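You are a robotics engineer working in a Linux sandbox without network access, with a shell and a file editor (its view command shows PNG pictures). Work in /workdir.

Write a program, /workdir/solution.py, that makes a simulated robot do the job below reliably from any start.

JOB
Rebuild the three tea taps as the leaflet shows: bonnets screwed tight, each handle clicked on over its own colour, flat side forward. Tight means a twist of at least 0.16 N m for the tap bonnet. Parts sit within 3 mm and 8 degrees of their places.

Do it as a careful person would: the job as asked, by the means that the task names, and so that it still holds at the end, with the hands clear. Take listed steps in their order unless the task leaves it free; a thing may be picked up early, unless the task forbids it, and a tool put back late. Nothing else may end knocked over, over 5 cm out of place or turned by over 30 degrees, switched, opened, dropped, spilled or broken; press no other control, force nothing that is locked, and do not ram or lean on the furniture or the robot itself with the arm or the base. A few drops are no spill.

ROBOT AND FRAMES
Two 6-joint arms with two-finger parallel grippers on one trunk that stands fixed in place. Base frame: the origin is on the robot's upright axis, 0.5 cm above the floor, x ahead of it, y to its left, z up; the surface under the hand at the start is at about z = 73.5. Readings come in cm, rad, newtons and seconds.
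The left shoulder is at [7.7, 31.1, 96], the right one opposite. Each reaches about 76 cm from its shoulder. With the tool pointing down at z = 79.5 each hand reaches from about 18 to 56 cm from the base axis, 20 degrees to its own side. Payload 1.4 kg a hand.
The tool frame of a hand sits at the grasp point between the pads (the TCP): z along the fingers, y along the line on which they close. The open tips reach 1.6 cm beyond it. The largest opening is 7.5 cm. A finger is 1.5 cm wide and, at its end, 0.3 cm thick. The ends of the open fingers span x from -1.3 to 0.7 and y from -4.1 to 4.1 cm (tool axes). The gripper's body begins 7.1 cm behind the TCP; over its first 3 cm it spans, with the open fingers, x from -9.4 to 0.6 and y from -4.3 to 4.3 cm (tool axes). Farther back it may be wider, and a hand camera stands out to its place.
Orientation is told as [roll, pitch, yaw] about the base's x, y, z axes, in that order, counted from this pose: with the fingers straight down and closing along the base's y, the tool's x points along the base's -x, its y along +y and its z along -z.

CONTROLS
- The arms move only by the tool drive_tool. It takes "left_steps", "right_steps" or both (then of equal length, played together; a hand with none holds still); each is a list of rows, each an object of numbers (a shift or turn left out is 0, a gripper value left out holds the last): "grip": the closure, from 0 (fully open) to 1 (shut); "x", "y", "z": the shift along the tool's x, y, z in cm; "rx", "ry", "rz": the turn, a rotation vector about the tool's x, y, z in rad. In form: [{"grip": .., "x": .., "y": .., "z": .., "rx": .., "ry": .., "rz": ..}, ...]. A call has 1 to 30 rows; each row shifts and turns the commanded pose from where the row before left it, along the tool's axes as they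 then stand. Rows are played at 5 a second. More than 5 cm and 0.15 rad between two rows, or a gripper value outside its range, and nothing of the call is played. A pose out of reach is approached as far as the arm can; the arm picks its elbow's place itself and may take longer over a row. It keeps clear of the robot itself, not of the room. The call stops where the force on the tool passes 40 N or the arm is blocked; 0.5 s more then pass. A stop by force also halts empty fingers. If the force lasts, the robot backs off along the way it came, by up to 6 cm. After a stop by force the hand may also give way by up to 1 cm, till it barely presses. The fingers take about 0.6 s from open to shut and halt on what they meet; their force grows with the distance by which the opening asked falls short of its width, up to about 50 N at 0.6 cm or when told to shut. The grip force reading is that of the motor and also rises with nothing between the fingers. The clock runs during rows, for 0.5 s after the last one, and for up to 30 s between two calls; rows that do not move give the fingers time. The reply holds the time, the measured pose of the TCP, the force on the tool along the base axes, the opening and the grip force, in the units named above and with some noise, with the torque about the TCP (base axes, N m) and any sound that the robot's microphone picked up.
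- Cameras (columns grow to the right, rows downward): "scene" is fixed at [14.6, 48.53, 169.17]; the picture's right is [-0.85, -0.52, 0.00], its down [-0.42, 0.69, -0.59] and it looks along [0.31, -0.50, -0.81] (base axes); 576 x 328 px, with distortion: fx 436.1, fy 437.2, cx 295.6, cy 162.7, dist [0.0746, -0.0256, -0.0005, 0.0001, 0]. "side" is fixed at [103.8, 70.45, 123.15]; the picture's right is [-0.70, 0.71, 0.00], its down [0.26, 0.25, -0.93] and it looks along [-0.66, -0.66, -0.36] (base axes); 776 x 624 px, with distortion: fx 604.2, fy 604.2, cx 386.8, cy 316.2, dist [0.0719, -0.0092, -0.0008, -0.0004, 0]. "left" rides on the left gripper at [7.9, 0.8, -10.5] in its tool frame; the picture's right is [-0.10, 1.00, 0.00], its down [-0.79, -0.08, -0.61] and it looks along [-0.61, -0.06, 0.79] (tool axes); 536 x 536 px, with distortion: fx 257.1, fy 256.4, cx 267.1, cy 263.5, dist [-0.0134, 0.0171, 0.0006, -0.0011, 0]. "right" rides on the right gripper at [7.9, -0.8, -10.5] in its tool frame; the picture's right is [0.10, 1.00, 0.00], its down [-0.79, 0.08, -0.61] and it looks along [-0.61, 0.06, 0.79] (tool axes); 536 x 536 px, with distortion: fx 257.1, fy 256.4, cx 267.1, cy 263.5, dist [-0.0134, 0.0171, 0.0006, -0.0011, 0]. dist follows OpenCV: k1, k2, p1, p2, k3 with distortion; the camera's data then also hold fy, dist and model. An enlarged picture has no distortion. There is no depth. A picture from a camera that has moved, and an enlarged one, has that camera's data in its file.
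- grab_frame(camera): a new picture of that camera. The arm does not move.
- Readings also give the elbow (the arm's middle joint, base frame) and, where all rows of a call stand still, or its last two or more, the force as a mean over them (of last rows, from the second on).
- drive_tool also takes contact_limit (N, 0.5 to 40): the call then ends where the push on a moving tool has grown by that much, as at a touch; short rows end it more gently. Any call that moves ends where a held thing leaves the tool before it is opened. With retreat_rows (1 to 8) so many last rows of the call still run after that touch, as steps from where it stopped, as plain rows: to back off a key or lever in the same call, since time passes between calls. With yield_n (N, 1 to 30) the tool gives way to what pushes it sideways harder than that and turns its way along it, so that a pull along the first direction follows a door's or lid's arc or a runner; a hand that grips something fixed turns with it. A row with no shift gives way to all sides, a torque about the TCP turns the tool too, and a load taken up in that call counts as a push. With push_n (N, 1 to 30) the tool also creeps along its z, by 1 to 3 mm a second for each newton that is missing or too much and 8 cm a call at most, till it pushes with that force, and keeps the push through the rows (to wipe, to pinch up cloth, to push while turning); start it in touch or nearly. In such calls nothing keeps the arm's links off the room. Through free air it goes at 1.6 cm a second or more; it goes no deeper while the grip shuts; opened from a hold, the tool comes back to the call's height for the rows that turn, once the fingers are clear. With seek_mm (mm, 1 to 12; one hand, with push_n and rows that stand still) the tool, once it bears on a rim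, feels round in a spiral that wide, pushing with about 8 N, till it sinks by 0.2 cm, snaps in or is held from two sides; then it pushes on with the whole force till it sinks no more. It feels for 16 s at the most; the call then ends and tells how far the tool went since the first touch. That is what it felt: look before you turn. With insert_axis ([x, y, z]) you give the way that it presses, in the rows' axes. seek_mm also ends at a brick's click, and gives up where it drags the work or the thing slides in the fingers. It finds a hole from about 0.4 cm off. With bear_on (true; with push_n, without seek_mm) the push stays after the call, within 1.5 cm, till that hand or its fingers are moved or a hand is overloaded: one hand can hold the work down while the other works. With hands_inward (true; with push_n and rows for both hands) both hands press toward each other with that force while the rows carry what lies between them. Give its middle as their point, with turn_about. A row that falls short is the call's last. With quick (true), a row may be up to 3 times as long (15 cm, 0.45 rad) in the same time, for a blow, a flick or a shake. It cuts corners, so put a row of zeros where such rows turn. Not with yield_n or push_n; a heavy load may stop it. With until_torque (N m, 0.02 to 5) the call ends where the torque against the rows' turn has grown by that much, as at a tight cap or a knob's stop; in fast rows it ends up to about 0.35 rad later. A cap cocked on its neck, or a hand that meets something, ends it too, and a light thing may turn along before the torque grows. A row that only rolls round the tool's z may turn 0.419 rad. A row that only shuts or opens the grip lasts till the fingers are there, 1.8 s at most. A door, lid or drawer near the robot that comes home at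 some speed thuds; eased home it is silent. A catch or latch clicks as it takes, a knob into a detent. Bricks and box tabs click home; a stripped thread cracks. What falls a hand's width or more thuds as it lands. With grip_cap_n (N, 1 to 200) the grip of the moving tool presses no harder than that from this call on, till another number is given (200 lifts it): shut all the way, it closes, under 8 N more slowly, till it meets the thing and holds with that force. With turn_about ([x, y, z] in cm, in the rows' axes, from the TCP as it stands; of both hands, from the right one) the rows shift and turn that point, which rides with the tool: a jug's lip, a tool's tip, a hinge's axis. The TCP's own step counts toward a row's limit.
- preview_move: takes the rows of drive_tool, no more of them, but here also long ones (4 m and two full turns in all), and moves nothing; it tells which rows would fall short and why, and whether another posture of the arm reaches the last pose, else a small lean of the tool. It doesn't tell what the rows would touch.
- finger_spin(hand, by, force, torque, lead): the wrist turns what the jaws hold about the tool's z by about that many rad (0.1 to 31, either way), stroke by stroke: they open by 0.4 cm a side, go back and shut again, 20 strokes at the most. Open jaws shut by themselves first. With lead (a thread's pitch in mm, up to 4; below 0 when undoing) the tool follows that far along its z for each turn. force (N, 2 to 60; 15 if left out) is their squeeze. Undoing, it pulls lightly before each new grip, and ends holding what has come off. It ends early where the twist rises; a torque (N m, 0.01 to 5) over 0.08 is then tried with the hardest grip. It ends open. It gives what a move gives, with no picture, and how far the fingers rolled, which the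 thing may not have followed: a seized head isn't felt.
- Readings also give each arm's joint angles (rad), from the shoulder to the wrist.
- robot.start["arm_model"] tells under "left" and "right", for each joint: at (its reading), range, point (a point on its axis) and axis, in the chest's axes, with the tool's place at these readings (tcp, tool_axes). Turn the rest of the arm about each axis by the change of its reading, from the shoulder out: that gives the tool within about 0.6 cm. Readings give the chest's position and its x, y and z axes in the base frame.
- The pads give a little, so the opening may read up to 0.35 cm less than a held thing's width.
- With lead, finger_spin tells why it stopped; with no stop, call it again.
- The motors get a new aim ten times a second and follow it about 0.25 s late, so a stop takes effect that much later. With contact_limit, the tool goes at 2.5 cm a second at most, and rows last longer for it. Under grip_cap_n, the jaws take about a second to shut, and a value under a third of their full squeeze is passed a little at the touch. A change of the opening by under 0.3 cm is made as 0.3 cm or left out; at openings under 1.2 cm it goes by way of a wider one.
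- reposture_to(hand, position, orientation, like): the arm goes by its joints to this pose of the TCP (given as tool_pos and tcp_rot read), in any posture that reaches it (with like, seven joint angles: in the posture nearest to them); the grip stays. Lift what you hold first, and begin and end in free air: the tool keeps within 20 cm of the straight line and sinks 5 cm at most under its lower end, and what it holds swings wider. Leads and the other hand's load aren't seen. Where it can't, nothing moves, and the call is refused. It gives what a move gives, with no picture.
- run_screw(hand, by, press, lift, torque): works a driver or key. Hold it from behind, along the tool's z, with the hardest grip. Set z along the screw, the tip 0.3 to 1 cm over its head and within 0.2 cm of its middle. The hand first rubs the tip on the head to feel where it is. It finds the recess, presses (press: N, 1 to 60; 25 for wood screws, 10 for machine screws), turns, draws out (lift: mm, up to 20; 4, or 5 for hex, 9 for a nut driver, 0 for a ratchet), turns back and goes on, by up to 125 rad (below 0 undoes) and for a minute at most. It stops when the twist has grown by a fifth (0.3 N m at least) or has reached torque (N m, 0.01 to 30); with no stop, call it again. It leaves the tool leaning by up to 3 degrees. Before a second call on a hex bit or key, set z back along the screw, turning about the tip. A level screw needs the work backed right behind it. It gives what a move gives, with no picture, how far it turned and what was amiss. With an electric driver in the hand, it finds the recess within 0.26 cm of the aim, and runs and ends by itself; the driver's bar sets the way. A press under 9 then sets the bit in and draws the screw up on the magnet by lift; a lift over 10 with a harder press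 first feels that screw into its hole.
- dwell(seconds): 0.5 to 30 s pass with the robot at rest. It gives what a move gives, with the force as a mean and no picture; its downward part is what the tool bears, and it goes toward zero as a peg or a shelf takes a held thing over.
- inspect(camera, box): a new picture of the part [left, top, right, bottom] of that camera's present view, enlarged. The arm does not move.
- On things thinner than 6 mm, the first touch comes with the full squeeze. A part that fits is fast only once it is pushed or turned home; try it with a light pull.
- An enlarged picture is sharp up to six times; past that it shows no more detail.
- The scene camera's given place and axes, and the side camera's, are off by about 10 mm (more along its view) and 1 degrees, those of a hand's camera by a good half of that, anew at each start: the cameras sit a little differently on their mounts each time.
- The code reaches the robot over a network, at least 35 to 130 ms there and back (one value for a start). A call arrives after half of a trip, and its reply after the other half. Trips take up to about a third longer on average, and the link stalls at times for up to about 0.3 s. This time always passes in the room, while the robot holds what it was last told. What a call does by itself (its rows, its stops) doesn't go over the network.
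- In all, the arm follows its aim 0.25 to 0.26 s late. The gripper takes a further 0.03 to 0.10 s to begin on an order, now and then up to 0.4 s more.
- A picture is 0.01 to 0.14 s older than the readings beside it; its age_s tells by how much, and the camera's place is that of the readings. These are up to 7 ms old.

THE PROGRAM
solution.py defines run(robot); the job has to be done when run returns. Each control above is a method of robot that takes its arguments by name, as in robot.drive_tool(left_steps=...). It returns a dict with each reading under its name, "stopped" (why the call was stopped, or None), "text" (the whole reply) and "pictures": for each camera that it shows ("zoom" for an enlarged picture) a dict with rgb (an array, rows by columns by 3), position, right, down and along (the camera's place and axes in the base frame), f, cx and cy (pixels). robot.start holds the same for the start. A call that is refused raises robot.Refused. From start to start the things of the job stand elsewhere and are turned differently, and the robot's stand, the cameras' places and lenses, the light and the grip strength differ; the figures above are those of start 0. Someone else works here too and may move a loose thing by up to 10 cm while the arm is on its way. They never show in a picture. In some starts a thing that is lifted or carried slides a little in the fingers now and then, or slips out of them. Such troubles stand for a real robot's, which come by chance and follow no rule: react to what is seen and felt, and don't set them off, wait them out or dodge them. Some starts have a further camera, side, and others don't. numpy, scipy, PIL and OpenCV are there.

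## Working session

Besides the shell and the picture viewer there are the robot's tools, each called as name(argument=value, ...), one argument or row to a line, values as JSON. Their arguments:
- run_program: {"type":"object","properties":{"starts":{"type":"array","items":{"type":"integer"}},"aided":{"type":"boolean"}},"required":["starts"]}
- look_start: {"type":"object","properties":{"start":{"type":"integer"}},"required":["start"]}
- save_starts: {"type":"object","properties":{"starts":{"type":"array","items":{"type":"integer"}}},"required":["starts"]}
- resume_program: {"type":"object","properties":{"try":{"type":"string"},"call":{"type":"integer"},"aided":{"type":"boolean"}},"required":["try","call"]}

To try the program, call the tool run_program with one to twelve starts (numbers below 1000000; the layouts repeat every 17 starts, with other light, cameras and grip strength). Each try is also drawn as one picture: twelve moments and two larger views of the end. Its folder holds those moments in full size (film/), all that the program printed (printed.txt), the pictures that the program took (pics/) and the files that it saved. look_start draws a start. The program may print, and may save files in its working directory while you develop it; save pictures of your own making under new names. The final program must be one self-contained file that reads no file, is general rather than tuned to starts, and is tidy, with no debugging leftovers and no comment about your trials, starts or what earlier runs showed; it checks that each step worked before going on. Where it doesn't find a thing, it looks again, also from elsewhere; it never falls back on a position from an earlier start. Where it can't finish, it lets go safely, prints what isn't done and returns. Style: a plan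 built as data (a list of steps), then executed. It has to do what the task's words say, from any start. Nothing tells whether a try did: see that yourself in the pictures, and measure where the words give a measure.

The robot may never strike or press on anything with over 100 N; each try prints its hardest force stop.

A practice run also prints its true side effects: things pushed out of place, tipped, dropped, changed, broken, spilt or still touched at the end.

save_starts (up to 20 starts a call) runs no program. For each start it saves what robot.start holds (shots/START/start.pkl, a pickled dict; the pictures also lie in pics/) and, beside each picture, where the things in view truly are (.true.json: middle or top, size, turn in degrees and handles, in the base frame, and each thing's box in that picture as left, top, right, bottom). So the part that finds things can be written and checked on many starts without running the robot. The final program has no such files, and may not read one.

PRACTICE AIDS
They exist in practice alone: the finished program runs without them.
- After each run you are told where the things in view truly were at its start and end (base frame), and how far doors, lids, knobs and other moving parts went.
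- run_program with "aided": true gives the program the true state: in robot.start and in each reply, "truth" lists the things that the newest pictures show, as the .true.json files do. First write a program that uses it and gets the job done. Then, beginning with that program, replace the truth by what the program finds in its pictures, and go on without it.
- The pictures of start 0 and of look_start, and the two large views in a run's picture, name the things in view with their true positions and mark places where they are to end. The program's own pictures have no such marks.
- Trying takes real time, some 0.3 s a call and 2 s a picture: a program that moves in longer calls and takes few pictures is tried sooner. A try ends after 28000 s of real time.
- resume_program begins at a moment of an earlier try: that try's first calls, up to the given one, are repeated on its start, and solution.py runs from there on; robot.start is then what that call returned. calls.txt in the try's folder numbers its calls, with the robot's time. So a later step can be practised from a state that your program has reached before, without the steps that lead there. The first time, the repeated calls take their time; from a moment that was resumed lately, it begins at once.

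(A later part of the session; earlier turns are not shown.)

run_program(
  starts=[200,201,202,203,204,205,206,207,208,209,210,211],
)

```text
start 200: the program ran to its end; ended at 1330 s after 1089 calls; force stops 0; side effects: none; picture: runs/026_start200/film.png
truly, at the start (base frame, cm): rubber seat plug middle [47.9, 24.7, 75.3], turned -61.0 degrees; white stem middle [53.2, 27.6, 75.9], turned -61.0 degrees; steel spring middle [58.4, 30.6, 75.3], turned -61.0 degrees; rubber seat plug middle [50.6, 19.9, 75.3], turned -61.0 degrees; white stem middle [55.8, 22.8, 75.9], turned -61.0 degrees; steel spring middle [61.1, 25.8, 75.3], turned -61.0 degrees; rubber seat plug middle [53.3, 15.1, 75.3], turned -61.0 degrees; white stem middle [58.5, 18.0, 75.9], turned -61.0 degrees; steel spring middle [63.8, 21.0, 75.3], turned -61.0 degrees; tap bonnet middle [52.0, -22.4, 75.4], turned -89.0 degrees; red tap handle middle [61.7, -27.7, 77.1], turned -89.0 degrees; tap bonnet middle [52.2, -27.9, 75.4], turned -89.0 degrees; yellow tap handle middle [61.8, -33.2, 77.1], turned -89.0 degrees; tap bonnet middle [52.3, -33.4, 75.4], turned -89.0 degrees; green tap handle middle [61.5, -22.2, 77.1], turned -89.0 degrees; kitchen roll middle [62.3, 45.3, 84.6], turned -91.0 degrees
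truly, at the end (base frame, cm): rubber seat plug middle [52.1, 5.0, 81.1], turned -82.0 degrees; white stem middle [51.9, -4.4, 83.7], turned -97.0 degrees; steel spring middle [51.8, -14.1, 83.4], turned -112.0 degrees; rubber seat plug middle [51.9, -4.5, 81.1], turned -80.0 degrees; white stem middle [51.7, -14.0, 83.7], turned -103.0 degrees; steel spring middle [64.5, 7.5, 73.9], turned 122.0 degrees; rubber seat plug middle [51.7, -14.0, 81.1], turned -91.0 degrees; white stem middle [52.1, 5.1, 83.7], turned -81.0 degrees; steel spring middle [52.0, -4.4, 83.4], turned -111.0 degrees; tap bonnet middle [52.0, -22.4, 75.4], turned -89.0 degrees; red tap handle middle [61.6, -27.7, 77.1], turned -89.0 degrees; tap bonnet middle [51.8, -14.0, 83.4], turned -96.0 degrees; yellow tap handle middle [51.9, -4.5, 88.1], turned -92.0 degrees; tap bonnet middle [51.9, -4.5, 83.4], turned -21.0 degrees; green tap handle middle [51.8, -14.0, 88.1], turned -91.0 degrees; kitchen roll middle [62.3, 45.3, 84.6], turned -91.0 degrees
Giving up on a step: no hand can take the spring
Not done: fit red spring
Not done: fit red bonnet
Not done: tighten red bonnet
Not done: fit red handle
Not done: click red handle

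start 201: the program ran to its end; ended at 1422 s after 1260 calls; force stops 0; side effects: none; picture: runs/026_start201/film.png
truly, at the start (base frame, cm): rubber seat plug middle [40.7, 32.8, 76.5], turned -47.0 degrees; white stem middle [45.1, 36.9, 77.2], turned -47.0 degrees; steel spring middle [49.5, 41.0, 76.5], turned -47.0 degrees; rubber seat plug middle [44.4, 28.8, 76.5], turned -47.0 degrees; white stem middle [48.8, 32.9, 77.2], turned -47.0 degrees; steel spring middle [53.2, 36.9, 76.5], turned -47.0 degrees; rubber seat plug middle [48.2, 24.7, 76.5], turned -47.0 degrees; white stem middle [52.6, 28.8, 77.2], turned -47.0 degrees; steel spring middle [57.0, 32.9, 76.5], turned -47.0 degrees; tap bonnet middle [50.2, -17.7, 76.6], turned -100.0 degrees; red tap handle middle [58.7, -24.7, 78.3], turned -100.0 degrees; tap bonnet middle [49.3, -23.1, 76.6], turned -100.0 degrees; yellow tap handle middle [57.8, -30.1, 78.3], turned -100.0 degrees; tap bonnet middle [48.4, -28.5, 76.6], turned -100.0 degrees; green tap handle middle [59.6, -19.3, 78.3], turned -100.0 degrees; kitchen roll middle [55.6, 54.0, 85.8], turned -84.0 degrees
truly, at the end (base frame, cm): rubber seat plug middle [50.4, 12.7, 82.3], turned -74.0 degrees; white stem middle [50.5, 12.7, 85.0], turned -86.0 degrees; steel spring middle [50.5, 12.7, 84.6], turned -127.0 degrees; rubber seat plug middle [51.5, 3.3, 82.3], turned -74.0 degrees; white stem middle [51.5, 3.2, 85.0], turned -93.0 degrees; steel spring middle [52.5, -6.2, 84.6], turned -114.0 degrees; rubber seat plug middle [52.5, -6.2, 82.3], turned -70.0 degrees; white stem middle [52.5, -6.2, 85.0], turned -82.0 degrees; steel spring middle [51.5, 3.2, 84.6], turned -119.0 degrees; tap bonnet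 middle [50.5, 12.7, 84.7], turned -84.0 degrees; red tap handle middle [50.5, 12.7, 89.4], turned -83.0 degrees; tap bonnet middle [52.5, -6.2, 84.7], turned -71.0 degrees; yellow tap handle middle [51.5, 3.3, 89.4], turned -84.0 degrees; tap bonnet middle [51.5, 3.3, 84.7], turned -87.0 degrees; green tap handle middle [52.5, -6.2, 89.4], turned -84.0 degrees; blue drain board middle [48.8, 32.9, 74.9], turned -47.0 degrees

start 202: the program ran to its end; ended at 1477 s after 1286 calls; force stops 0; side effects: none; picture: runs/026_start202/film.png
truly, at the start (base frame, cm): rubber seat plug middle [50.6, 37.0, 75.7], turned -117.0 degrees; white stem middle [55.9, 34.2, 76.3], turned -117.0 degrees; steel spring middle [61.3, 31.5, 75.7], turned -117.0 degrees; rubber seat plug middle [48.1, 32.1, 75.7], turned -117.0 degrees; white stem middle [53.4, 29.3, 76.3], turned -117.0 degrees; steel spring middle [58.7, 26.6, 75.7], turned -117.0 degrees; rubber seat plug middle [45.6, 27.2, 75.7], turned -117.0 degrees; white stem middle [50.9, 24.5, 76.3], turned -117.0 degrees; steel spring middle [56.2, 21.7, 75.7], turned -117.0 degrees; tap bonnet middle [55.4, -23.4, 75.8], turned -93.0 degrees; red tap handle middle [64.7, -29.3, 77.5], turned -93.0 degrees; tap bonnet middle [55.2, -28.9, 75.8], turned -93.0 degrees; yellow tap handle middle [64.4, -34.8, 77.5], turned -93.0 degrees; tap bonnet middle [55.0, -34.4, 75.8], turned -93.0 degrees; green tap handle middle [64.9, -23.8, 77.5], turned -93.0 degrees; kitchen roll middle [56.7, 49.9, 85.0], turned -86.0 degrees
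truly, at the end (base frame, cm): rubber seat plug middle [50.8, -10.1, 81.5], turned 163.0 degrees; white stem middle [49.7, 8.9, 84.1], turned -176.0 degrees; steel spring middle [49.7, 8.9, 83.8], turned -96.0 degrees; rubber seat plug middle [50.3, -0.6, 81.5], turned -155.0 degrees; white stem middle [50.8, -10.1, 84.1], turned -164.0 degrees; steel spring middle [50.9, -10.1, 83.8], turned -168.0 degrees; rubber seat plug middle [49.6, 8.9, 81.5], turned -146.0 degrees; white stem middle [50.3, -0.6, 84.1], turned -144.0 degrees; steel spring middle [50.3, -0.5, 83.8], turned -146.0 degrees; tap bonnet middle [50.8, -10.1, 83.8], turned -86.0 degrees; red tap handle middle [49.7, 8.9, 88.5], turned -86.0 degrees; tap bonnet middle [49.7, 8.9, 83.8], turned -40.0 degrees; yellow tap handle middle [50.3, -0.6, 88.5], turned -87.0 degrees; tap bonnet middle [50.3, -0.6, 83.8], turned -46.0 degrees; green tap handle middle [50.8, -10.1, 88.5], turned -87.0 degrees; kitchen roll middle [56.7, 49.9, 85.0], turned -86.0 degrees

start 203: the program ran to its end; ended at 1474 s after 1297 calls; force stops 0; side effects: none; picture: runs/026_start203/film.png
truly, at the start (base frame, cm): rubber seat plug middle [49.3, 36.0, 76.2], turned -99.0 degrees; white stem middle [55.2, 35.1, 76.8], turned -99.0 degrees; steel spring middle [61.1, 34.2, 76.2], turned -99.0 degrees; rubber seat plug middle [48.4, 30.6, 76.2], turned -99.0 degrees; white stem middle [54.4, 29.7, 76.8], turned -99.0 degrees; steel spring middle [60.3, 28.8, 76.2], turned -99.0 degrees; rubber seat plug middle [47.6, 25.1, 76.2], turned -99.0 degrees; white stem middle [53.5, 24.2, 76.8], turned -99.0 degrees; steel spring middle [59.5, 23.3, 76.2], turned -99.0 degrees; tap bonnet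 middle [46.0, -23.0, 76.3], turned -83.0 degrees; red tap handle middle [56.1, -27.3, 78.0], turned -83.0 degrees; tap bonnet middle [46.7, -28.5, 76.3], turned -83.0 degrees; yellow tap handle middle [56.8, -32.8, 78.0], turned -83.0 degrees; tap bonnet middle [47.4, -34.0, 76.3], turned -83.0 degrees; green tap handle middle [55.4, -21.9, 78.0], turned -83.0 degrees; kitchen roll middle [58.3, 50.9, 85.5], turned -87.0 degrees
truly, at the end (base frame, cm): rubber seat plug middle [52.1, -9.0, 82.0], turned -166.0 degrees; white stem middle [52.1, -9.0, 84.6], turned -155.0 degrees; steel spring middle [51.1, 9.9, 84.3], turned -107.0 degrees; rubber seat plug middle [51.6, 0.5, 82.0], turned -138.0 degrees; white stem middle [51.6, 0.5, 84.6], turned -137.0 degrees; steel spring middle [52.2, -9.0, 84.3], turned -147.0 degrees; rubber seat plug middle [51.1, 9.9, 82.0], turned -117.0 degrees; white stem middle [51.0, 10.0, 84.6], turned -120.0 degrees; steel spring middle [51.6, 0.5, 84.3], turned -126.0 degrees; tap bonnet middle [52.1, -9.0, 84.3], turned -69.0 degrees; red tap handle middle [51.1, 9.9, 89.0], turned -87.0 degrees; tap bonnet middle [51.6, 0.5, 84.3], turned -67.0 degrees; yellow tap handle middle [51.6, 0.5, 89.0], turned -87.0 degrees; tap bonnet middle [51.1, 9.9, 84.3], turned -60.0 degrees; green tap handle middle [52.1, -9.0, 89.0], turned -87.0 degrees; blue peg board middle [51.6, -27.9, 74.9], turned -83.0 degrees

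start 204: the program ran to its end; ended at 1480 s after 1312 calls; force stops 0; side effects: none; picture: runs/026_start204/film.png
truly, at the start (base frame, cm): rubber seat plug middle [45.0, 25.1, 77.0], turned -89.0 degrees; white stem middle [51.0, 25.2, 77.6], turned -89.0 degrees; steel spring middle [57.0, 25.2, 77.0], turned -89.0 degrees; rubber seat plug middle [45.1, 19.6, 77.0], turned -89.0 degrees; white stem middle [51.1, 19.7, 77.6], turned -89.0 degrees; steel spring middle [57.1, 19.7, 77.0], turned -89.0 degrees; rubber seat plug middle [45.1, 14.1, 77.0], turned -89.0 degrees; white stem middle [51.1, 14.2, 77.6], turned -89.0 degrees; steel spring middle [57.1, 14.2, 77.0], turned -89.0 degrees; tap bonnet middle [50.8, -27.1, 77.1], turned -61.0 degrees; red tap handle middle [61.7, -27.3, 78.8], turned -61.0 degrees; tap bonnet middle [53.4, -31.9, 77.1], turned -61.0 degrees; yellow tap handle middle [64.4, -32.1, 78.8], turned -61.0 degrees; tap bonnet middle [56.0, -36.7, 77.1], turned -61.0 degrees; green tap handle middle [59.1, -22.5, 78.8], turned -61.0 degrees; kitchen roll middle [60.6, 46.2, 86.3], turned -91.0 degrees
truly, at the end (base frame, cm): rubber seat plug middle [50.3, -3.7, 82.8], turned -121.0 degrees; white stem middle [50.3, -3.6, 85.4], turned -124.0 degrees; steel spring middle [50.1, -13.1, 85.1], turned -132.0 degrees; rubber seat plug middle [50.4, 5.9, 82.8], turned -100.0 degrees; white stem middle [50.4, 5.9, 85.4], turned -111.0 degrees; steel spring middle [50.3, -3.6, 85.1], turned -121.0 degrees; rubber seat plug middle [50.2, -13.2, 82.8], turned -122.0 degrees; white stem middle [50.2, -13.2, 85.4], turned -113.0 degrees; steel spring middle [50.4, 5.8, 85.1], turned -133.0 degrees; tap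 bonnet middle [50.4, 5.8, 85.1], turned -39.0 degrees; red tap handle middle [50.4, 5.8, 89.8], turned -91.0 degrees; tap bonnet middle [50.3, -3.7, 85.1], turned -24.0 degrees; yellow tap handle middle [50.3, -3.7, 89.8], turned -91.0 degrees; tap bonnet middle [50.1, -13.2, 85.1], turned -72.0 degrees; green tap handle middle [50.1, -13.2, 89.8], turned -91.0 degrees; kitchen roll middle [60.6, 46.2, 86.3], turned -91.0 degrees

start 205: the program ran to its end; ended at 1595 s after 1485 calls; force stops 0; side effects: none; picture: runs/026_start205/film.png
truly, at the start (base frame, cm): rubber seat plug middle [46.1, 24.6, 75.6], turned -95.0 degrees; white stem middle [52.1, 24.1, 76.3], turned -95.0 degrees; steel spring middle [58.0, 23.5, 75.6], turned -95.0 degrees; rubber seat plug middle [45.6, 19.2, 75.6], turned -95.0 degrees; white stem middle [51.5, 18.6, 76.3], turned -95.0 degrees; steel spring middle [57.5, 18.0, 75.6], turned -95.0 degrees; rubber seat plug middle [45.0, 13.7, 75.6], turned -95.0 degrees; white stem middle [51.0, 13.1, 76.3], turned -95.0 degrees; steel spring middle [57.0, 12.6, 75.6], turned -95.0 degrees; tap bonnet middle [39.4, -31.0, 75.7], turned -115.0 degrees; red tap handle middle [45.7, -40.0, 77.4], turned -115.0 degrees; tap bonnet middle [37.1, -36.0, 75.7], turned -115.0 degrees; yellow tap handle middle [43.3, -45.0, 77.4], turned -115.0 degrees; tap bonnet middle [34.7, -41.0, 75.7], turned -115.0 degrees; green tap handle middle [48.0, -35.0, 77.4], turned -115.0 degrees; blue peg board middle [41.6, -38.1, 74.3], turned -115.0 degrees
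truly, at the end (base frame, cm): rubber seat plug middle [50.8, -8.4, 81.4], turned -124.0 degrees; white stem middle [50.9, -8.4, 84.1], turned -135.0 degrees; steel spring middle [49.7, -17.9, 83.8], turned 104.0 degrees; rubber seat plug middle [52.0, 0.9, 81.4], turned -109.0 degrees; white stem middle [52.0, 0.9, 84.1], turned -119.0 degrees; steel spring middle [50.9, -8.5, 83.8], turned -125.0 degrees; rubber seat plug middle [49.6, -17.9, 81.5], turned -137.0 degrees; white stem middle [49.7, -17.9, 84.1], turned -126.0 degrees; steel spring middle [51.9, 0.9, 83.8], turned -114.0 degrees; tap bonnet middle [52.0, 1.0, 83.8], turned -17.0 degrees; red tap handle middle [52.0, 1.0, 88.5], turned -97.0 degrees; tap bonnet middle [50.8, -8.5, 83.8], turned -31.0 degrees; yellow tap handle middle [50.8, -8.5, 88.5], turned -97.0 degrees; tap bonnet middle [49.7, -17.9, 83.8], turned -59.0 degrees; green tap handle middle [49.7, -17.9, 88.5], turned -97.0 degrees; blue peg board middle [41.6, -38.1, 74.3], turned -115.0 degrees

start 206: the program ran to its end; ended at 1804 s after 1426 calls; force stops 0; side effects: none; picture: runs/026_start206/film.png
truly, at the start (base frame, cm): rubber seat plug middle [45.9, 28.8, 75.8], turned -92.0 degrees; white stem middle [51.9, 28.6, 76.5], turned -92.0 degrees; steel spring middle [57.9, 28.5, 75.8], turned -92.0 degrees; rubber seat plug middle [45.7, 23.3, 75.8], turned -92.0 degrees; white stem middle [51.7, 23.1, 76.5], turned -92.0 degrees; steel spring middle [57.7, 23.0, 75.8], turned -92.0 degrees; rubber seat plug middle [45.6, 17.8, 75.8], turned -92.0 degrees; white stem middle [51.6, 17.6, 76.5], turned -92.0 degrees; steel spring middle [57.6, 17.5, 75.8], turned -92.0 degrees; tap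 bonnet middle [54.0, -26.3, 75.9], turned -103.0 degrees; red tap handle middle [62.0, -33.8, 77.6], turned -103.0 degrees; tap bonnet middle [52.7, -31.6, 75.9], turned -103.0 degrees; yellow tap handle middle [60.7, -39.1, 77.6], turned -103.0 degrees; tap bonnet middle [51.5, -37.0, 75.9], turned -103.0 degrees; green tap handle middle [63.2, -28.4, 77.6], turned -103.0 degrees; kitchen roll middle [62.8, 43.0, 85.1], turned -93.0 degrees
truly, at the end (base frame, cm): rubber seat plug middle [51.3, 3.0, 81.6], turned -148.0 degrees; white stem middle [50.7, -6.5, 84.3], turned -110.0 degrees; steel spring middle [50.4, -16.0, 84.0], turned -118.0 degrees; rubber seat plug middle [50.8, -6.5, 81.6], turned -107.0 degrees; white stem middle [51.3, 3.0, 84.3], turned -114.0 degrees; steel spring middle [52.8, -6.5, 82.7], turned -122.0 degrees; rubber seat plug middle [50.4, -15.9, 81.7], turned -135.0 degrees; white stem middle [50.4, -16.0, 84.3], turned -114.0 degrees; steel spring middle [51.3, 2.9, 83.9], turned -112.0 degrees; tap bonnet middle [50.8, -6.5, 84.0], turned -77.0 degrees; red tap handle middle [51.3, 3.0, 88.7], turned -93.0 degrees; tap bonnet middle [51.3, 3.0, 84.0], turned -53.0 degrees; yellow tap handle middle [67.0, -0.7, 74.5], turned 30.0 degrees; tap bonnet middle [50.4, -16.0, 84.0], turned -73.0 degrees; green tap handle middle [50.4, -16.0, 88.7], turned -92.0 degrees; blue drain board middle [51.7, 23.1, 74.2], turned -92.0 degrees
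Giving up on a step: the handle is not where it was
Not done: fit yellow handle
Not done: click yellow handle

start 207: the program ran to its end; ended at 2268 s after 1581 calls; force stops 0; side effects: none; picture: runs/026_start207/film.png
truly, at the start (base frame, cm): rubber seat plug middle [42.5, 34.7, 76.6], turned -90.0 degrees; white stem middle [48.5, 34.7, 77.3], turned -90.0 degrees; steel spring middle [54.5, 34.7, 76.6], turned -90.0 degrees; rubber seat plug middle [42.5, 29.2, 76.6], turned -90.0 degrees; white stem middle [48.5, 29.2, 77.3], turned -90.0 degrees; steel spring middle [54.5, 29.2, 76.6], turned -90.0 degrees; rubber seat plug middle [42.5, 23.7, 76.6], turned -90.0 degrees; white stem middle [48.5, 23.7, 77.3], turned -90.0 degrees; steel spring middle [54.5, 23.7, 76.6], turned -90.0 degrees; tap bonnet middle [55.1, -22.3, 76.7], turned -52.0 degrees; red tap handle middle [66.0, -20.8, 78.4], turned -52.0 degrees; tap bonnet middle [58.5, -26.6, 76.7], turned -52.0 degrees; yellow tap handle middle [69.3, -25.1, 78.4], turned -52.0 degrees; tap bonnet middle [61.9, -31.0, 76.7], turned -52.0 degrees; green tap handle middle [62.6, -16.5, 78.4], turned -52.0 degrees; kitchen roll middle [53.5, 54.5, 85.9], turned -83.0 degrees
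truly, at the end (base frame, cm): rubber seat plug middle [51.3, -5.7, 82.4], turned -161.0 degrees; white stem middle [51.3, -5.7, 85.1], turned -151.0 degrees; steel spring middle [49.7, 13.0, 84.8], turned -145.0 degrees; rubber seat plug middle [50.1, 3.7, 82.4], turned -124.0 degrees; white stem middle [50.1, 3.7, 85.1], turned -121.0 degrees; steel spring middle [51.3, -5.8, 84.7], turned -133.0 degrees; rubber seat plug middle [48.9, 13.1, 82.4], turned -130.0 degrees; white stem middle [50.0, 13.0, 84.9], turned -83.0 degrees; steel spring middle [50.1, 3.7, 84.7], turned -108.0 degrees; tap bonnet middle [50.1, 3.7, 84.8], turned -17.0 degrees; red tap handle middle [65.9, -20.8, 78.4], turned -52.0 degrees; tap bonnet middle [51.3, -5.7, 84.8], turned -25.0 degrees; yellow tap handle middle [50.1, 3.7, 89.5], turned -83.0 degrees; tap bonnet middle [61.8, -31.0, 76.7], turned -52.0 degrees; green tap handle middle [51.3, -5.7, 89.5], turned -83.0 degrees; blue drain board middle [48.5, 29.2, 75.0], turned -90.0 degrees
Giving up on a step: no stem for the red tap is to be found
Not done: fit red spring
Not done: fit red bonnet
Not done: tighten red bonnet
Not done: fit red handle
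Not done: click red handle

start 208: the program ran to its end; ended at 1616 s after 1374 calls; force stops 0; side effects: none; picture: runs/026_start208/film.png
truly, at the start (base frame, cm): rubber seat plug middle [44.4, 37.3, 75.6], turned -79.0 degrees; white stem middle [50.3, 38.4, 76.3], turned -79.0 degrees; steel spring middle [56.2, 39.6, 75.6], turned -79.0 degrees; rubber seat plug middle [45.5, 31.9, 75.6], turned -79.0 degrees; white stem middle [51.3, 33.0, 76.3], turned -79.0 degrees; steel spring middle [57.2, 34.2, 75.6], turned -79.0 degrees; rubber seat plug middle [46.5, 26.5, 75.6], turned -79.0 degrees; white stem middle [52.4, 27.6, 76.3], turned -79.0 degrees; steel spring middle [58.3, 28.8, 75.6], turned -79.0 degrees; tap bonnet middle [43.3, -18.2, 75.7], turned -71.0 degrees; red tap handle middle [54.0, -20.3, 77.4], turned -71.0 degrees; tap bonnet middle [45.1, -23.4, 75.7], turned -71.0 degrees; yellow tap handle middle [55.9, -25.5, 77.4], turned -71.0 degrees; tap bonnet middle [46.9, -28.6, 75.7], turned -71.0 degrees; green tap handle middle [52.2, -15.1, 77.4], turned -71.0 degrees; kitchen roll middle [54.7, 55.2, 84.9], turned -83.0 degrees
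truly, at the end (base frame, cm): rubber seat plug middle [49.8, 14.0, 81.4], turned -113.0 degrees; white stem middle [49.9, 14.0, 84.1], turned -114.0 degrees; steel spring middle [49.9, 13.9, 83.7], turned -101.0 degrees; rubber seat plug middle [51.0, 4.5, 81.4], turned -113.0 degrees; white stem middle [51.0, 4.5, 84.1], turned -122.0 degrees; steel spring middle [53.6, -4.8, 83.5], turned -113.0 degrees; rubber seat plug middle [52.0, -5.0, 81.4], turned -100.0 degrees; white stem middle [51.9, -5.0, 84.1], turned 23.0 degrees; steel spring middle [51.0, 4.4, 83.7], turned -122.0 degrees; tap bonnet middle [49.9, 13.9, 83.8], turned -35.0 degrees; red tap handle middle [49.9, 13.9, 88.5], turned -84.0 degrees; tap bonnet middle [45.1, -23.4, 75.7], turned -71.0 degrees; yellow tap handle middle [51.0, 4.5, 88.5], turned -82.0 degrees; tap bonnet middle [51.0, 4.5, 83.8], turned 10.0 degrees; green tap handle middle [52.2, -15.1, 77.4], turned -71.0 degrees; blue drain board middle [51.3, 33.0, 74.0], turned -79.0 degrees
Giving up on a step: the fingers missed the spring
Not done: fit green spring
Not done: fit green bonnet
Not done: tighten green bonnet
Not done: fit green handle
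Not done: click green handle

start 209: the program ran to its end; ended at 2157 s after 1677 calls; force stops 0; side effects: none; picture: runs/026_start209/film.png
truly, at the start (base frame, cm): rubber seat plug middle [47.6, 31.9, 75.4], turned -85.0 degrees; white stem middle [53.5, 32.4, 76.0], turned -85.0 degrees; steel spring middle [59.5, 33.0, 75.4], turned -85.0 degrees; rubber seat plug middle [48.1, 26.4, 75.4], turned -85.0 degrees; white stem middle [54.0, 27.0, 76.0], turned -85.0 degrees; steel spring middle [60.0, 27.5, 75.4], turned -85.0 degrees; rubber seat plug middle [48.6, 20.9, 75.4], turned -85.0 degrees; white stem middle [54.6, 21.5, 76.0], turned -85.0 degrees; steel spring middle [60.5, 22.1, 75.4], turned -85.0 degrees; tap bonnet middle [42.3, -24.4, 75.5], turned -100.0 degrees; red tap handle middle [50.7, -31.4, 77.2], turned -100.0 degrees; tap bonnet middle [41.4, -29.8, 75.5], turned -100.0 degrees; yellow tap handle middle [49.8, -36.8, 77.2], turned -100.0 degrees; tap bonnet middle [40.5, -35.2, 75.5], turned -100.0 degrees; green tap handle middle [51.7, -26.0, 77.2], turned -100.0 degrees; kitchen roll middle [55.3, 48.6, 84.7], turned -87.0 degrees
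truly, at the end (base frame, cm): rubber seat plug middle [48.2, 7.6, 81.2], turned -117.0 degrees; white stem middle [48.7, -1.9, 83.8], turned -127.0 degrees; steel spring middle [48.8, -2.0, 83.5], turned -127.0 degrees; rubber seat plug middle [48.8, -1.9, 81.2], turned -116.0 degrees; white stem middle [49.3, -11.4, 83.8], turned -129.0 degrees; steel spring middle [49.4, -11.3, 83.5], turned -125.0 degrees; rubber seat plug middle [49.3, -11.3, 81.2], turned -108.0 degrees; white stem middle [48.2, 7.6, 83.8], turned -110.0 degrees; steel spring middle [48.2, 7.6, 83.5], turned 137.0 degrees; tap bonnet middle [48.2, 7.6, 83.5], turned -78.0 degrees; red tap handle middle [48.2, 7.6, 88.3], turned -86.0 degrees; tap bonnet middle [49.3, -11.4, 83.5], turned -86.0 degrees; yellow tap handle middle [48.8, -1.9, 88.3], turned -87.0 degrees; tap bonnet middle [48.8, -1.9, 83.5], turned -67.0 degrees; green tap handle middle [49.3, -11.4, 88.3], turned -87.0 degrees; blue peg board middle [46.3, -30.7, 74.1], turned -100.0 degrees

start 210: the program ran to its end; ended at 1557 s after 1324 calls; force stops 0; side effects: none; picture: runs/026_start210/film.png
truly, at the start (base frame, cm): rubber seat plug middle [38.6, 32.7, 76.3], turned -70.0 degrees; white stem middle [44.3, 34.7, 76.9], turned -70.0 degrees; steel spring middle [49.9, 36.7, 76.3], turned -70.0 degrees; rubber seat plug middle [40.4, 27.5, 76.3], turned -70.0 degrees; white stem middle [46.1, 29.5, 76.9], turned -70.0 degrees; steel spring middle [51.7, 31.5, 76.3], turned -70.0 degrees; rubber seat plug middle [42.3, 22.3, 76.3], turned -70.0 degrees; white stem middle [47.9, 24.3, 76.9], turned -70.0 degrees; steel spring middle [53.6, 26.3, 76.3], turned -70.0 degrees; tap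 bonnet middle [44.8, -21.1, 76.4], turned -93.0 degrees; red tap handle middle [54.0, -27.0, 78.1], turned -93.0 degrees; tap bonnet middle [44.5, -26.6, 76.4], turned -93.0 degrees; yellow tap handle middle [53.8, -32.5, 78.1], turned -93.0 degrees; tap bonnet middle [44.3, -32.1, 76.4], turned -93.0 degrees; green tap handle middle [54.3, -21.5, 78.1], turned -93.0 degrees; blue drain board middle [46.1, 29.5, 74.7], turned -70.0 degrees
truly, at the end (base frame, cm): rubber seat plug middle [48.1, 9.4, 82.1], turned -108.0 degrees; white stem middle [48.1, 9.3, 84.7], turned -116.0 degrees; steel spring middle [48.1, 9.4, 84.4], turned -139.0 degrees; rubber seat plug middle [48.6, -0.1, 82.1], turned -98.0 degrees; white stem middle [48.6, -0.1, 84.7], turned -109.0 degrees; steel spring middle [49.2, -9.6, 84.4], turned -137.0 degrees; rubber seat plug middle [49.1, -9.6, 82.1], turned -86.0 degrees; white stem middle [49.1, -9.5, 84.7], turned -113.0 degrees; steel spring middle [48.6, -0.2, 84.4], turned -127.0 degrees; tap bonnet middle [48.1, 9.4, 84.4], turned -90.0 degrees; red tap handle middle [48.1, 9.4, 89.1], turned -85.0 degrees; tap bonnet middle [48.6, -0.1, 84.4], turned -88.0 degrees; yellow tap handle middle [48.6, -0.1, 89.1], turned -88.0 degrees; tap bonnet middle [49.1, -9.6, 84.4], turned -68.0 degrees; green tap handle middle [49.1, -9.6, 89.1], turned -88.0 degrees; blue drain board middle [46.1, 29.5, 74.7], turned -70.0 degrees

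start 211: the program ran to its end; ended at 1513 s after 1358 calls; force stops 0; side effects: none; picture: runs/026_start211/film.png
truly, at the start (base frame, cm): rubber seat plug middle [34.0, 33.2, 75.2], turned -86.0 degrees; white stem middle [39.9, 33.7, 75.9], turned -86.0 degrees; steel spring middle [45.9, 34.1, 75.2], turned -86.0 degrees; rubber seat plug middle [34.4, 27.7, 75.2], turned -86.0 degrees; white stem middle [40.3, 28.2, 75.9], turned -86.0 degrees; steel spring middle [46.3, 28.6, 75.2], turned -86.0 degrees; rubber seat plug middle [34.8, 22.2, 75.2], turned -86.0 degrees; white stem middle [40.7, 22.7, 75.9], turned -86.0 degrees; steel spring middle [46.7, 23.1, 75.2], turned -86.0 degrees; tap bonnet middle [51.5, -17.7, 75.3], turned -82.0 degrees; red tap handle middle [61.7, -21.8, 77.0], turned -82.0 degrees; tap bonnet middle [52.3, -23.1, 75.3], turned -82.0 degrees; yellow tap handle middle [62.5, -27.2, 77.0], turned -82.0 degrees; tap bonnet middle [53.1, -28.6, 75.3], turned -82.0 degrees; green tap handle middle [60.9, -16.3, 77.0], turned -82.0 degrees; blue drain board middle [40.3, 28.2, 73.6], turned -86.0 degrees
truly, at the end (base frame, cm): rubber seat plug middle [52.5, 1.6, 81.1], turned 164.0 degrees; white stem middle [51.7, 11.0, 83.7], turned -120.0 degrees; steel spring middle [51.8, 10.9, 83.3], turned -154.0 degrees; rubber seat plug middle [51.7, 11.0, 81.0], turned -114.0 degrees; white stem middle [52.5, 1.6, 83.7], turned -137.0 degrees; steel spring middle [52.6, 1.6, 83.4], turned -121.0 degrees; rubber seat plug middle [53.3, -7.9, 81.0], turned -123.0 degrees; white stem middle [53.3, -7.9, 83.7], turned -65.0 degrees; steel spring middle [53.4, -7.8, 83.3], turned -115.0 degrees; tap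 bonnet middle [53.3, -7.9, 83.4], turned -68.0 degrees; red tap handle middle [51.7, 11.1, 88.1], turned -85.0 degrees; tap bonnet middle [52.5, 1.6, 83.4], turned -84.0 degrees; yellow tap handle middle [52.5, 1.6, 88.1], turned -86.0 degrees; tap bonnet middle [51.7, 11.1, 83.4], turned -45.0 degrees; green tap handle middle [53.3, -7.9, 88.1], turned -85.0 degrees; blue drain board middle [40.3, 28.2, 73.6], turned -86.0 degrees
```

```bash
cd /workdir; python3 dev/rec.py '026*' 700
```

```text
== 200
380 fit spring y: <392 spring slipped out fingers> ?spr [10@445 .44 89°] l8/38/0.6
491 fit spring r: <490 no hand can take spring> <496 no hand can take spring> <502 no hand can take spring> <508 no hand can take spring> <514 no hand can take spring> <520 no hand can take spring>
== 201
== 202
== 203
== 204
== 205
348 fit spring g: <404 spring has turned fingers> LAY2.3/0/0 r6/23/0.7
== 206
45 fit plug y: <70 plug has moved fingers> LAY1.5/0/0 l1/33/0.4
1206 fit handle y: thud1234 <1237 handle did not stay> ?han [1@1249 .54 83°] r14/188/3.4 <1255 handle not where> ?han [1@1267 .55 83°] r14/188/3.4 <1273 handle not where> ?han [1@1285 .56 84°] r14/188/3.4 <1291 handle not where> ?han [1@1303 .57 84°] r14/188/3.4 <1309 handle not where> ?han [1@1321 .58 84°] r14/188/3.4 <1327 handle not where>
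== 207
425 fit spring r: <464 spring did not stay> ?ste ?spr <959 no stem for to be found> <965 no stem for to be found> <971 no stem for to be found> <977 no stem for to be found> <983 no stem for to be found>
== 208
337 fit spring g: now9.58/54° now9.63/21° <377 spring askew> l5/33/0.7 now9.58/54° <608 stem does not go> <653 spring did not stay> ?spr r7/38/0.5 <697 fingers missed spring> r7/68/1.0 <716 fingers missed spring> r7/68/1.0 <738 fingers missed spring>
== 209
379 fit spring y: <393 spring slipped out fingers> ?spr r8/-17/1.4 <414 spring not where> ?spr [37@579 .48 90°] l6/33/0.5
643 fit spring r: <675 fingers missed spring> l8/133/4.8 <696 spring not where> ?spr [1@708 .43 3°] l8/43/0.5
943 fit bonnet y: <957 bonnet slipped out fingers> ?bon [4@980 .44 120°] r11/23/0.3
1186 fit bonnet g: <1190 bonnet not where> ?bon [3@1208 .68 0°] r10/13/0.1
1444 click handle r: <1449 handle not where> ?han l13/28/0.4 <1463 handle not where> ?han l13/28/0.4 l13/18/0.3
== 210
12 fit plug g: <16 plug not where> ?plu [1@29 .80 0°] l2/33/0.6
== 211
367 fit spring y: <414 spring has turned fingers>
```

```bash
cd /workdir && f(){ awk -v a=$2 -v b=$3 '/^STEP/{on=($4>=a&&$4<=b)} on' runs/026_start$1/out.txt | grep -v "look\|servo\|  lower\|SCAN" | cut -c1-130 | awk '/ease/{e=$0;n++;next} {if(e){print n" x"e;e="";n=0};print}'; }; echo 206; grep "STEP.*spring" runs/026_start206/out.txt; f 206 395 440; echo 207; f 207 425 425; echo 208; f 208 337 337; echo 205; f 205 348 348; echo 211; f 211 367 420
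```

```text
206
STEP 10 call 360 fit spring green attempt 0
STEP 11 call 413 fit spring yellow attempt 0
STEP 12 call 461 fit spring red attempt 0
STEP 11 call 413 fit spring yellow attempt 0
   EASIEST left 7 38 -10 0.63
   examine 419 spring drain board 0.48 321 moved [-0.01  0.01  0.02] [ 0.22 -0.18 -0.65] alt 0 
   closed 425 1.44 [ 0.13 -0.01  0.1 ]
   examine 429 spring left 0.44 330 moved [-0.04  0.03  0.02] [0.6  1.2  0.28] alt 0 
   examine 433 spring left 0.46 331 moved [-0.08  0.08  0.05] [-0.94 -1.22  0.18] alt 0 
   LOWERED 0 0 10.17
5 x      ease [-0.    0.03 -0.01] 0.01
   examine 454 spring left 0.36 202 moved [0.02 0.   0.  ] [-0.32 -1.28 -0.03] alt 0 
   examine 459 spring stand 0.41 158 moved [ 0.05 -0.03 -0.12] [ 1.54  1.98 -6.78] alt 0 
   NOW [0.05 0.06 9.24] 1 -36
   examine 460 stem stand 0.74 89 moved [ 0.    0.03 -0.08] [-0.19 -0.16 -0.  ] alt 0 
   NOW [-0.12  0.16  9.  ] 1 -40
207
STEP 12 call 425 fit spring red attempt 0
   EASIEST left 6 33 -10 0.42
   examine 429 spring drain board 0.53 321 moved [-0.01  0.01  0.01] [0.32 0.01 1.06] alt 0 
   closed 434 1.46 [-0.08  0.01  0.14]
   examine 438 spring left 0.52 313 moved [-0.04  0.01  0.07] [ 0.04  0.41 -0.15] alt 0 
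   examine 444 spring left 0.51 315 moved [ 0.01 -0.   -0.01] [-0.09 -0.01 -0.07] alt 0 
   LOWERED 0 0 9.94
1 x      ease [-0.06 -0.    0.04] 0.21
   examine 458 spring left 0.42 281 moved [ 0.01 -0.01 -0.01] [ 0.35 -0.06 -0.05] alt 0 
   examine 463 spring stand 0.26 103 moved [ 0.77 -0.27  0.08] [25.01 36.44 21.48] alt 26 
   examine 464 stem stand 0.25 153 moved [0.58 0.08 0.25] [-3.36 26.49 19.79] alt 14 
TROUBLE 464 the spring did not stay in the red tap
208
STEP 10 call 337 fit spring green attempt 0
   EASIEST left 7 33 0 0.55
   examine 341 spring drain board 0.54 295 moved [0.02 0.01 0.02] [ 0.16  0.07 -0.21] alt 0 
   closed 346 1.46 [-0.07  0.    0.21]
   examine 350 spring left 0.49 294 moved [-0.07  0.05  0.09] [-0.1  -0.07 -0.11] alt 0 
   examine 356 spring left 0.50 296 moved [-0.02  0.02  0.01] [-0.1   0.05 -0.  ] alt 0 
   LOWERED 0 0 9.56
1 x      ease [0.   0.1  0.04] 0.07
   examine 371 spring left 0.39 269 moved [-0.    0.02  0.18] [-0.83 -0.92  0.04] alt 0 
   examine 376 spring stand 0.36 246 moved [-0.38  0.37 -0.42] [-51.88 -18.81  45.93] alt 31 
   NOW [ 0.2  -0.07  9.58] 54 -14
   examine 377 stem stand 0.65 125 moved [-0.69  0.01  0.48] [ -8.13 -20.44  39.86] alt 19 
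   NOW [-0.12  0.05  9.63] 21 0
TROUBLE 377 the spring is askew in the green tap
205
STEP 10 call 348 fit spring green attempt 0
   EASIEST left 6 48 0 0.99
   examine 352 spring drain board 0.47 321 moved [-0.11  0.06  0.03] [-0.01 -0.12  1.29] alt 0 
   closed 364 1.47 [ 0.04  0.03 -0.05]
   examine 368 spring left 0.58 302 moved [-0.02  0.05 -0.02] [-0.75 -0.   -0.08] alt 0 
   examine 383 spring left 0.58 303 moved [-0.01 -0.    0.  ] [-0.05  0.12 -0.12] alt 0 
   LOWERED 0 0 9.45
5 x      ease [0.04 0.04 0.12] 0.18
   examine 404 spring left 0.44 260 moved [ 0.02 -0.02 -0.02] [-6.45 -4.7  -0.07] alt 0 
TROUBLE 404 the spring has turned in the fingers
211
STEP 11 call 367 fit spring yellow attempt 0
   EASIEST left 7 28 -10 0.46
   examine 371 spring drain board 0.54 279 moved [0.05 0.   0.01] [0.36 0.18 0.3 ] alt 0 
   closed 380 1.46 [-0.05 -0.01 -0.02]
   examine 384 spring left 0.58 281 moved [-0.07  0.04  0.03] [-0.07  0.21 -0.05] alt 0 
   examine 391 spring left 0.53 287 moved [-0.  0.  0.] [ 0.09 -0.22 -0.07] alt 0 
   LOWERED 0 0 9.90
6 x      ease [0.08 0.01 0.09] 0.28
   examine 414 spring left 0.41 260 moved [-0.05  0.02  0.01] [ 3.6   5.2  -0.02] alt 0 
TROUBLE 414 the spring has turned in the fingers
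STEP 11 call 415 fit spring yellow attempt 1
   examine 422 spring left 0.54 291 moved [-0.02  0.03  0.  ] [0.61 0.47 0.18] alt 0 
   examine 429 spring left 0.50 291 moved [ 0.01 -0.02 -0.01] [-0.17  0.13  0.19] alt 0 
   LOWERED 0 0 9.75
1 x      ease [0.   0.06 0.04] 0.15
   examine 445 spring left 0.36 231 moved [ 0.04 -0.   -0.2 ] [-0.74 -1.38  0.08] alt 0 
   examine 450 spring stand 0.46 248 moved [ 0.02 -0.06  0.12] [3.1  2.8  2.99] alt 0 
   NOW [-0.02  0.06  9.31] 2 -36
   examine 451 stem stand 0.81 88 moved [-0.06 -0.03  0.02] [ 0.77  0.71 -0.  ] alt 0 
   NOW [-0.05  0.06  9.04] 0 -29
```

```bash
cd /workdir && cat > dev/st.sh <<'EOF'
#!/bin/bash
# st.sh RUN first last: story of the steps that begin in this range of calls
awk -v a=$2 -v b=$3 '/^STEP/{on=($4>=a&&$4<=b)} on' /workdir/runs/$1/out.txt | grep -v "look\|servo\|  lower\|SCAN\| tw \| push " | sed 's/  */ /g' | cut -c1-${4:-110} | awk '/ease/{e=$0;n++;next} {if(e){print n" x"e;e="";n=0};print}'
EOF
chmod +x dev/st.sh; grep "STEP.*bonnet yellow" runs/026_start206/out.txt; a=$(grep "STEP.*fit bonnet yellow" runs/026_start206/out.txt | awk '{print $4}'); dev/st.sh 026_start206 $a $((a+70)); dev/st.sh 026_start206 1206 1206
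```

```text
STEP 15 call 712 fit bonnet yellow attempt 0
STEP 16 call 753 tighten bonnet yellow attempt 0
STEP 15 call 712 fit bonnet yellow attempt 0
 EASIEST right 9 23 20 0.16
 examine 717 bonnet peg board 0.51 407 moved [-0.09 0.02 0.07] [ 0.11 -0.01 -0. ] alt 0 
 closed 724 4.03 [ 0.16 0.04 -0.05]
 examine 728 bonnet right 0.47 453 moved [-0.01 -0. -0.06] [-0.12 0.17 -0. ] alt 0 
 examine 732 bonnet right 0.47 452 moved [ 0. -0. -0.] [-0.05 -0.02 0. ] alt 0 
 LOWERED 0 0 9.32
 examine 752 bonnet stand 0.47 462 moved [0.15 0.08 0.01] [-0.06 0.15 0. ] alt 0 
 NOW [-0.04 -0.02 9.42] 0 9
STEP 16 call 753 tighten bonnet yellow attempt 0
 EASIEST right 9 28 80 0.21
 examine 757 bonnet stand 0.52 465 moved [-0.02 -0.04 0. ] [ 0.09 -0.25 0. ] alt 0 
 STROKE 9.43
 closed 766 4.08 [-0.01 -0.05 -0.05]
 examine 776 bonnet stand 0.54 501 moved [-0.01 0. -0.15] [-0.14 -0.24 0. ] alt 0 
 STROKE 9.27
 closed 782 4.08 [0.07 0.07 0.14]
 examine 792 bonnet stand 0.55 498 moved [-0.01 0.03 -0.03] [-0.02 -0.27 0. ] alt 0 
 STROKE 9.24
 closed 800 4.08 [ 0. 0.02 -0.18]
 examine 810 bonnet stand 0.56 503 moved [-0.01 -0.05 -0.11] [-0.19 -0.04 0. ] alt 0 
 STROKE 9.13
 closed 815 4.08 [ 0. -0. 0.15]
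 examine 825 bonnet stand 0.56 503 moved [-0.01 0.01 -0.06] [-0.13 -0.14 0. ] alt 0 
 STROKE 9.07
 closed 835 4.08 [ 0.03 0.01 -0.02]
 examine 845 bonnet stand 0.56 508 moved [ 0.01 -0.01 -0.04] [-0.05 -0.05 0. ] alt 0 
 STROKE 9.03
 closed 851 4.10 [-0. 0.07 0.08]
 examine 861 bonnet stand 0.57 504 moved [-0.01 -0.01 -0.12] [-0.07 -0.1 0. ] alt 0 
 STROKE 8.91
 closed 871 4.08 [ 0.02 0.1 -0.04]
 examine 881 bonnet stand 0.55 508 moved [ 0.02 -0.02 -0.04] [-0.07 -0.18 0. ] alt 0 
 STROKE 8.88
 closed 894 4.10 [-0.05 -0.11 -0.24]
 examine 904 bonnet stand 0.56 509 moved [-0.06 -0.01 -0.15] [ 0.03 -0.05 0. ] alt 0 
 STROKE 8.73
 closed 909 4.08 [ 0.04 0.11 -0.01]
 examine 917 bonnet stand 0.50 470 moved [-0. -0.02 0.08] [-0.02 0.03 -0. ] alt 0 
 NOW [-0. -0.02 8.81] 0 0
 TIGHT True
STEP 21 call 1206 fit handle yellow attempt 0
 EASIEST right 14 33 0 0.26
 examine 1211 handle peg board 0.60 299 moved [-0. -0.02 0.01] [-0.2 0.62 -1.27] alt 0 
 closed 1218 2.78 [ 0. 0.05 -0.04]
 examine 1222 handle right 0.62 286 moved [ 0. -0.03 0.01] [-0.34 -1.45 0.83] alt 0 
 examine 1225 handle right 0.57 287 moved [-0. 0. 0.] [ 0.03 -0.07 0.31] alt 0 
 LOWERED 0 0 11.70
 !! 1234 1528.50 None thud
 examine 1237 handle stand 0.11 278 moved [-0.07 -0.19 -0.28] [ 1.52 -1.43 -10.62] alt 0 
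TROUBLE 1237 the handle did not stay in the yellow tap
```

```bash
cd /workdir && python3 dev/v.py 026_start206 459 728 732 752 1225 1237 026_start207 458 463 026_start208 371 376 653 690 -n -h 330 -c 4; awk '/^STEP 15/,/^STEP 16/' runs/026_start206/out.txt | grep "lower" | cut -c1-100
```

```text
      lower 733 0 [ 0.02 -0.01  3.74] [2.9 1.  0.1] 4.03
      lower 734 0 [ 0.01 -0.02  3.54] [-2.1 -1.3 -0.7] 4.03
      lower 735 0 [0.12 0.03 3.61] [-0.7 -0.8 -0.6] 4.03
      lower 736 2 [-0.17 -0.11  3.1 ] [1.4 1.5 0.1] 4.03
      lower 737 1 [-0.1  -0.08  2.38] [0.8 0.4 0.9] 4.03
      lower 738 0 [0.02 0.02 2.22] [ 1.8  2.  -0.6] 4.03
      lower 739 0 [-0.02  0.01  1.82] [-1.6 -0.4  0.2] 4.03
      lower 740 0 [0.19 0.12 1.83] [ 0.2 -0.3 -0.6] 4.03
      lower 741 2 [-0.41 -0.18  1.  ] [-1.5 -0.4 -0.5] 4.03
      lower 742 1 [-0.15 -0.06  0.57] [-0.1  0.3  0.2] 4.03
      lower 743 0 [-0.18 -0.06  0.26] [2.5 0.3 0.7] 4.01
      lower 744 0 [-0.16 -0.05  0.1 ] [ 0.  -0.2  0. ] 4.01
      lower 745 0 [-0.16 -0.05  0.11] [-1.9 -1.3  0.4] 4.01
      lower 746 2 [-0.18 -0.08  0.07] [-0.4 -0.1  1.5] 4.01
```

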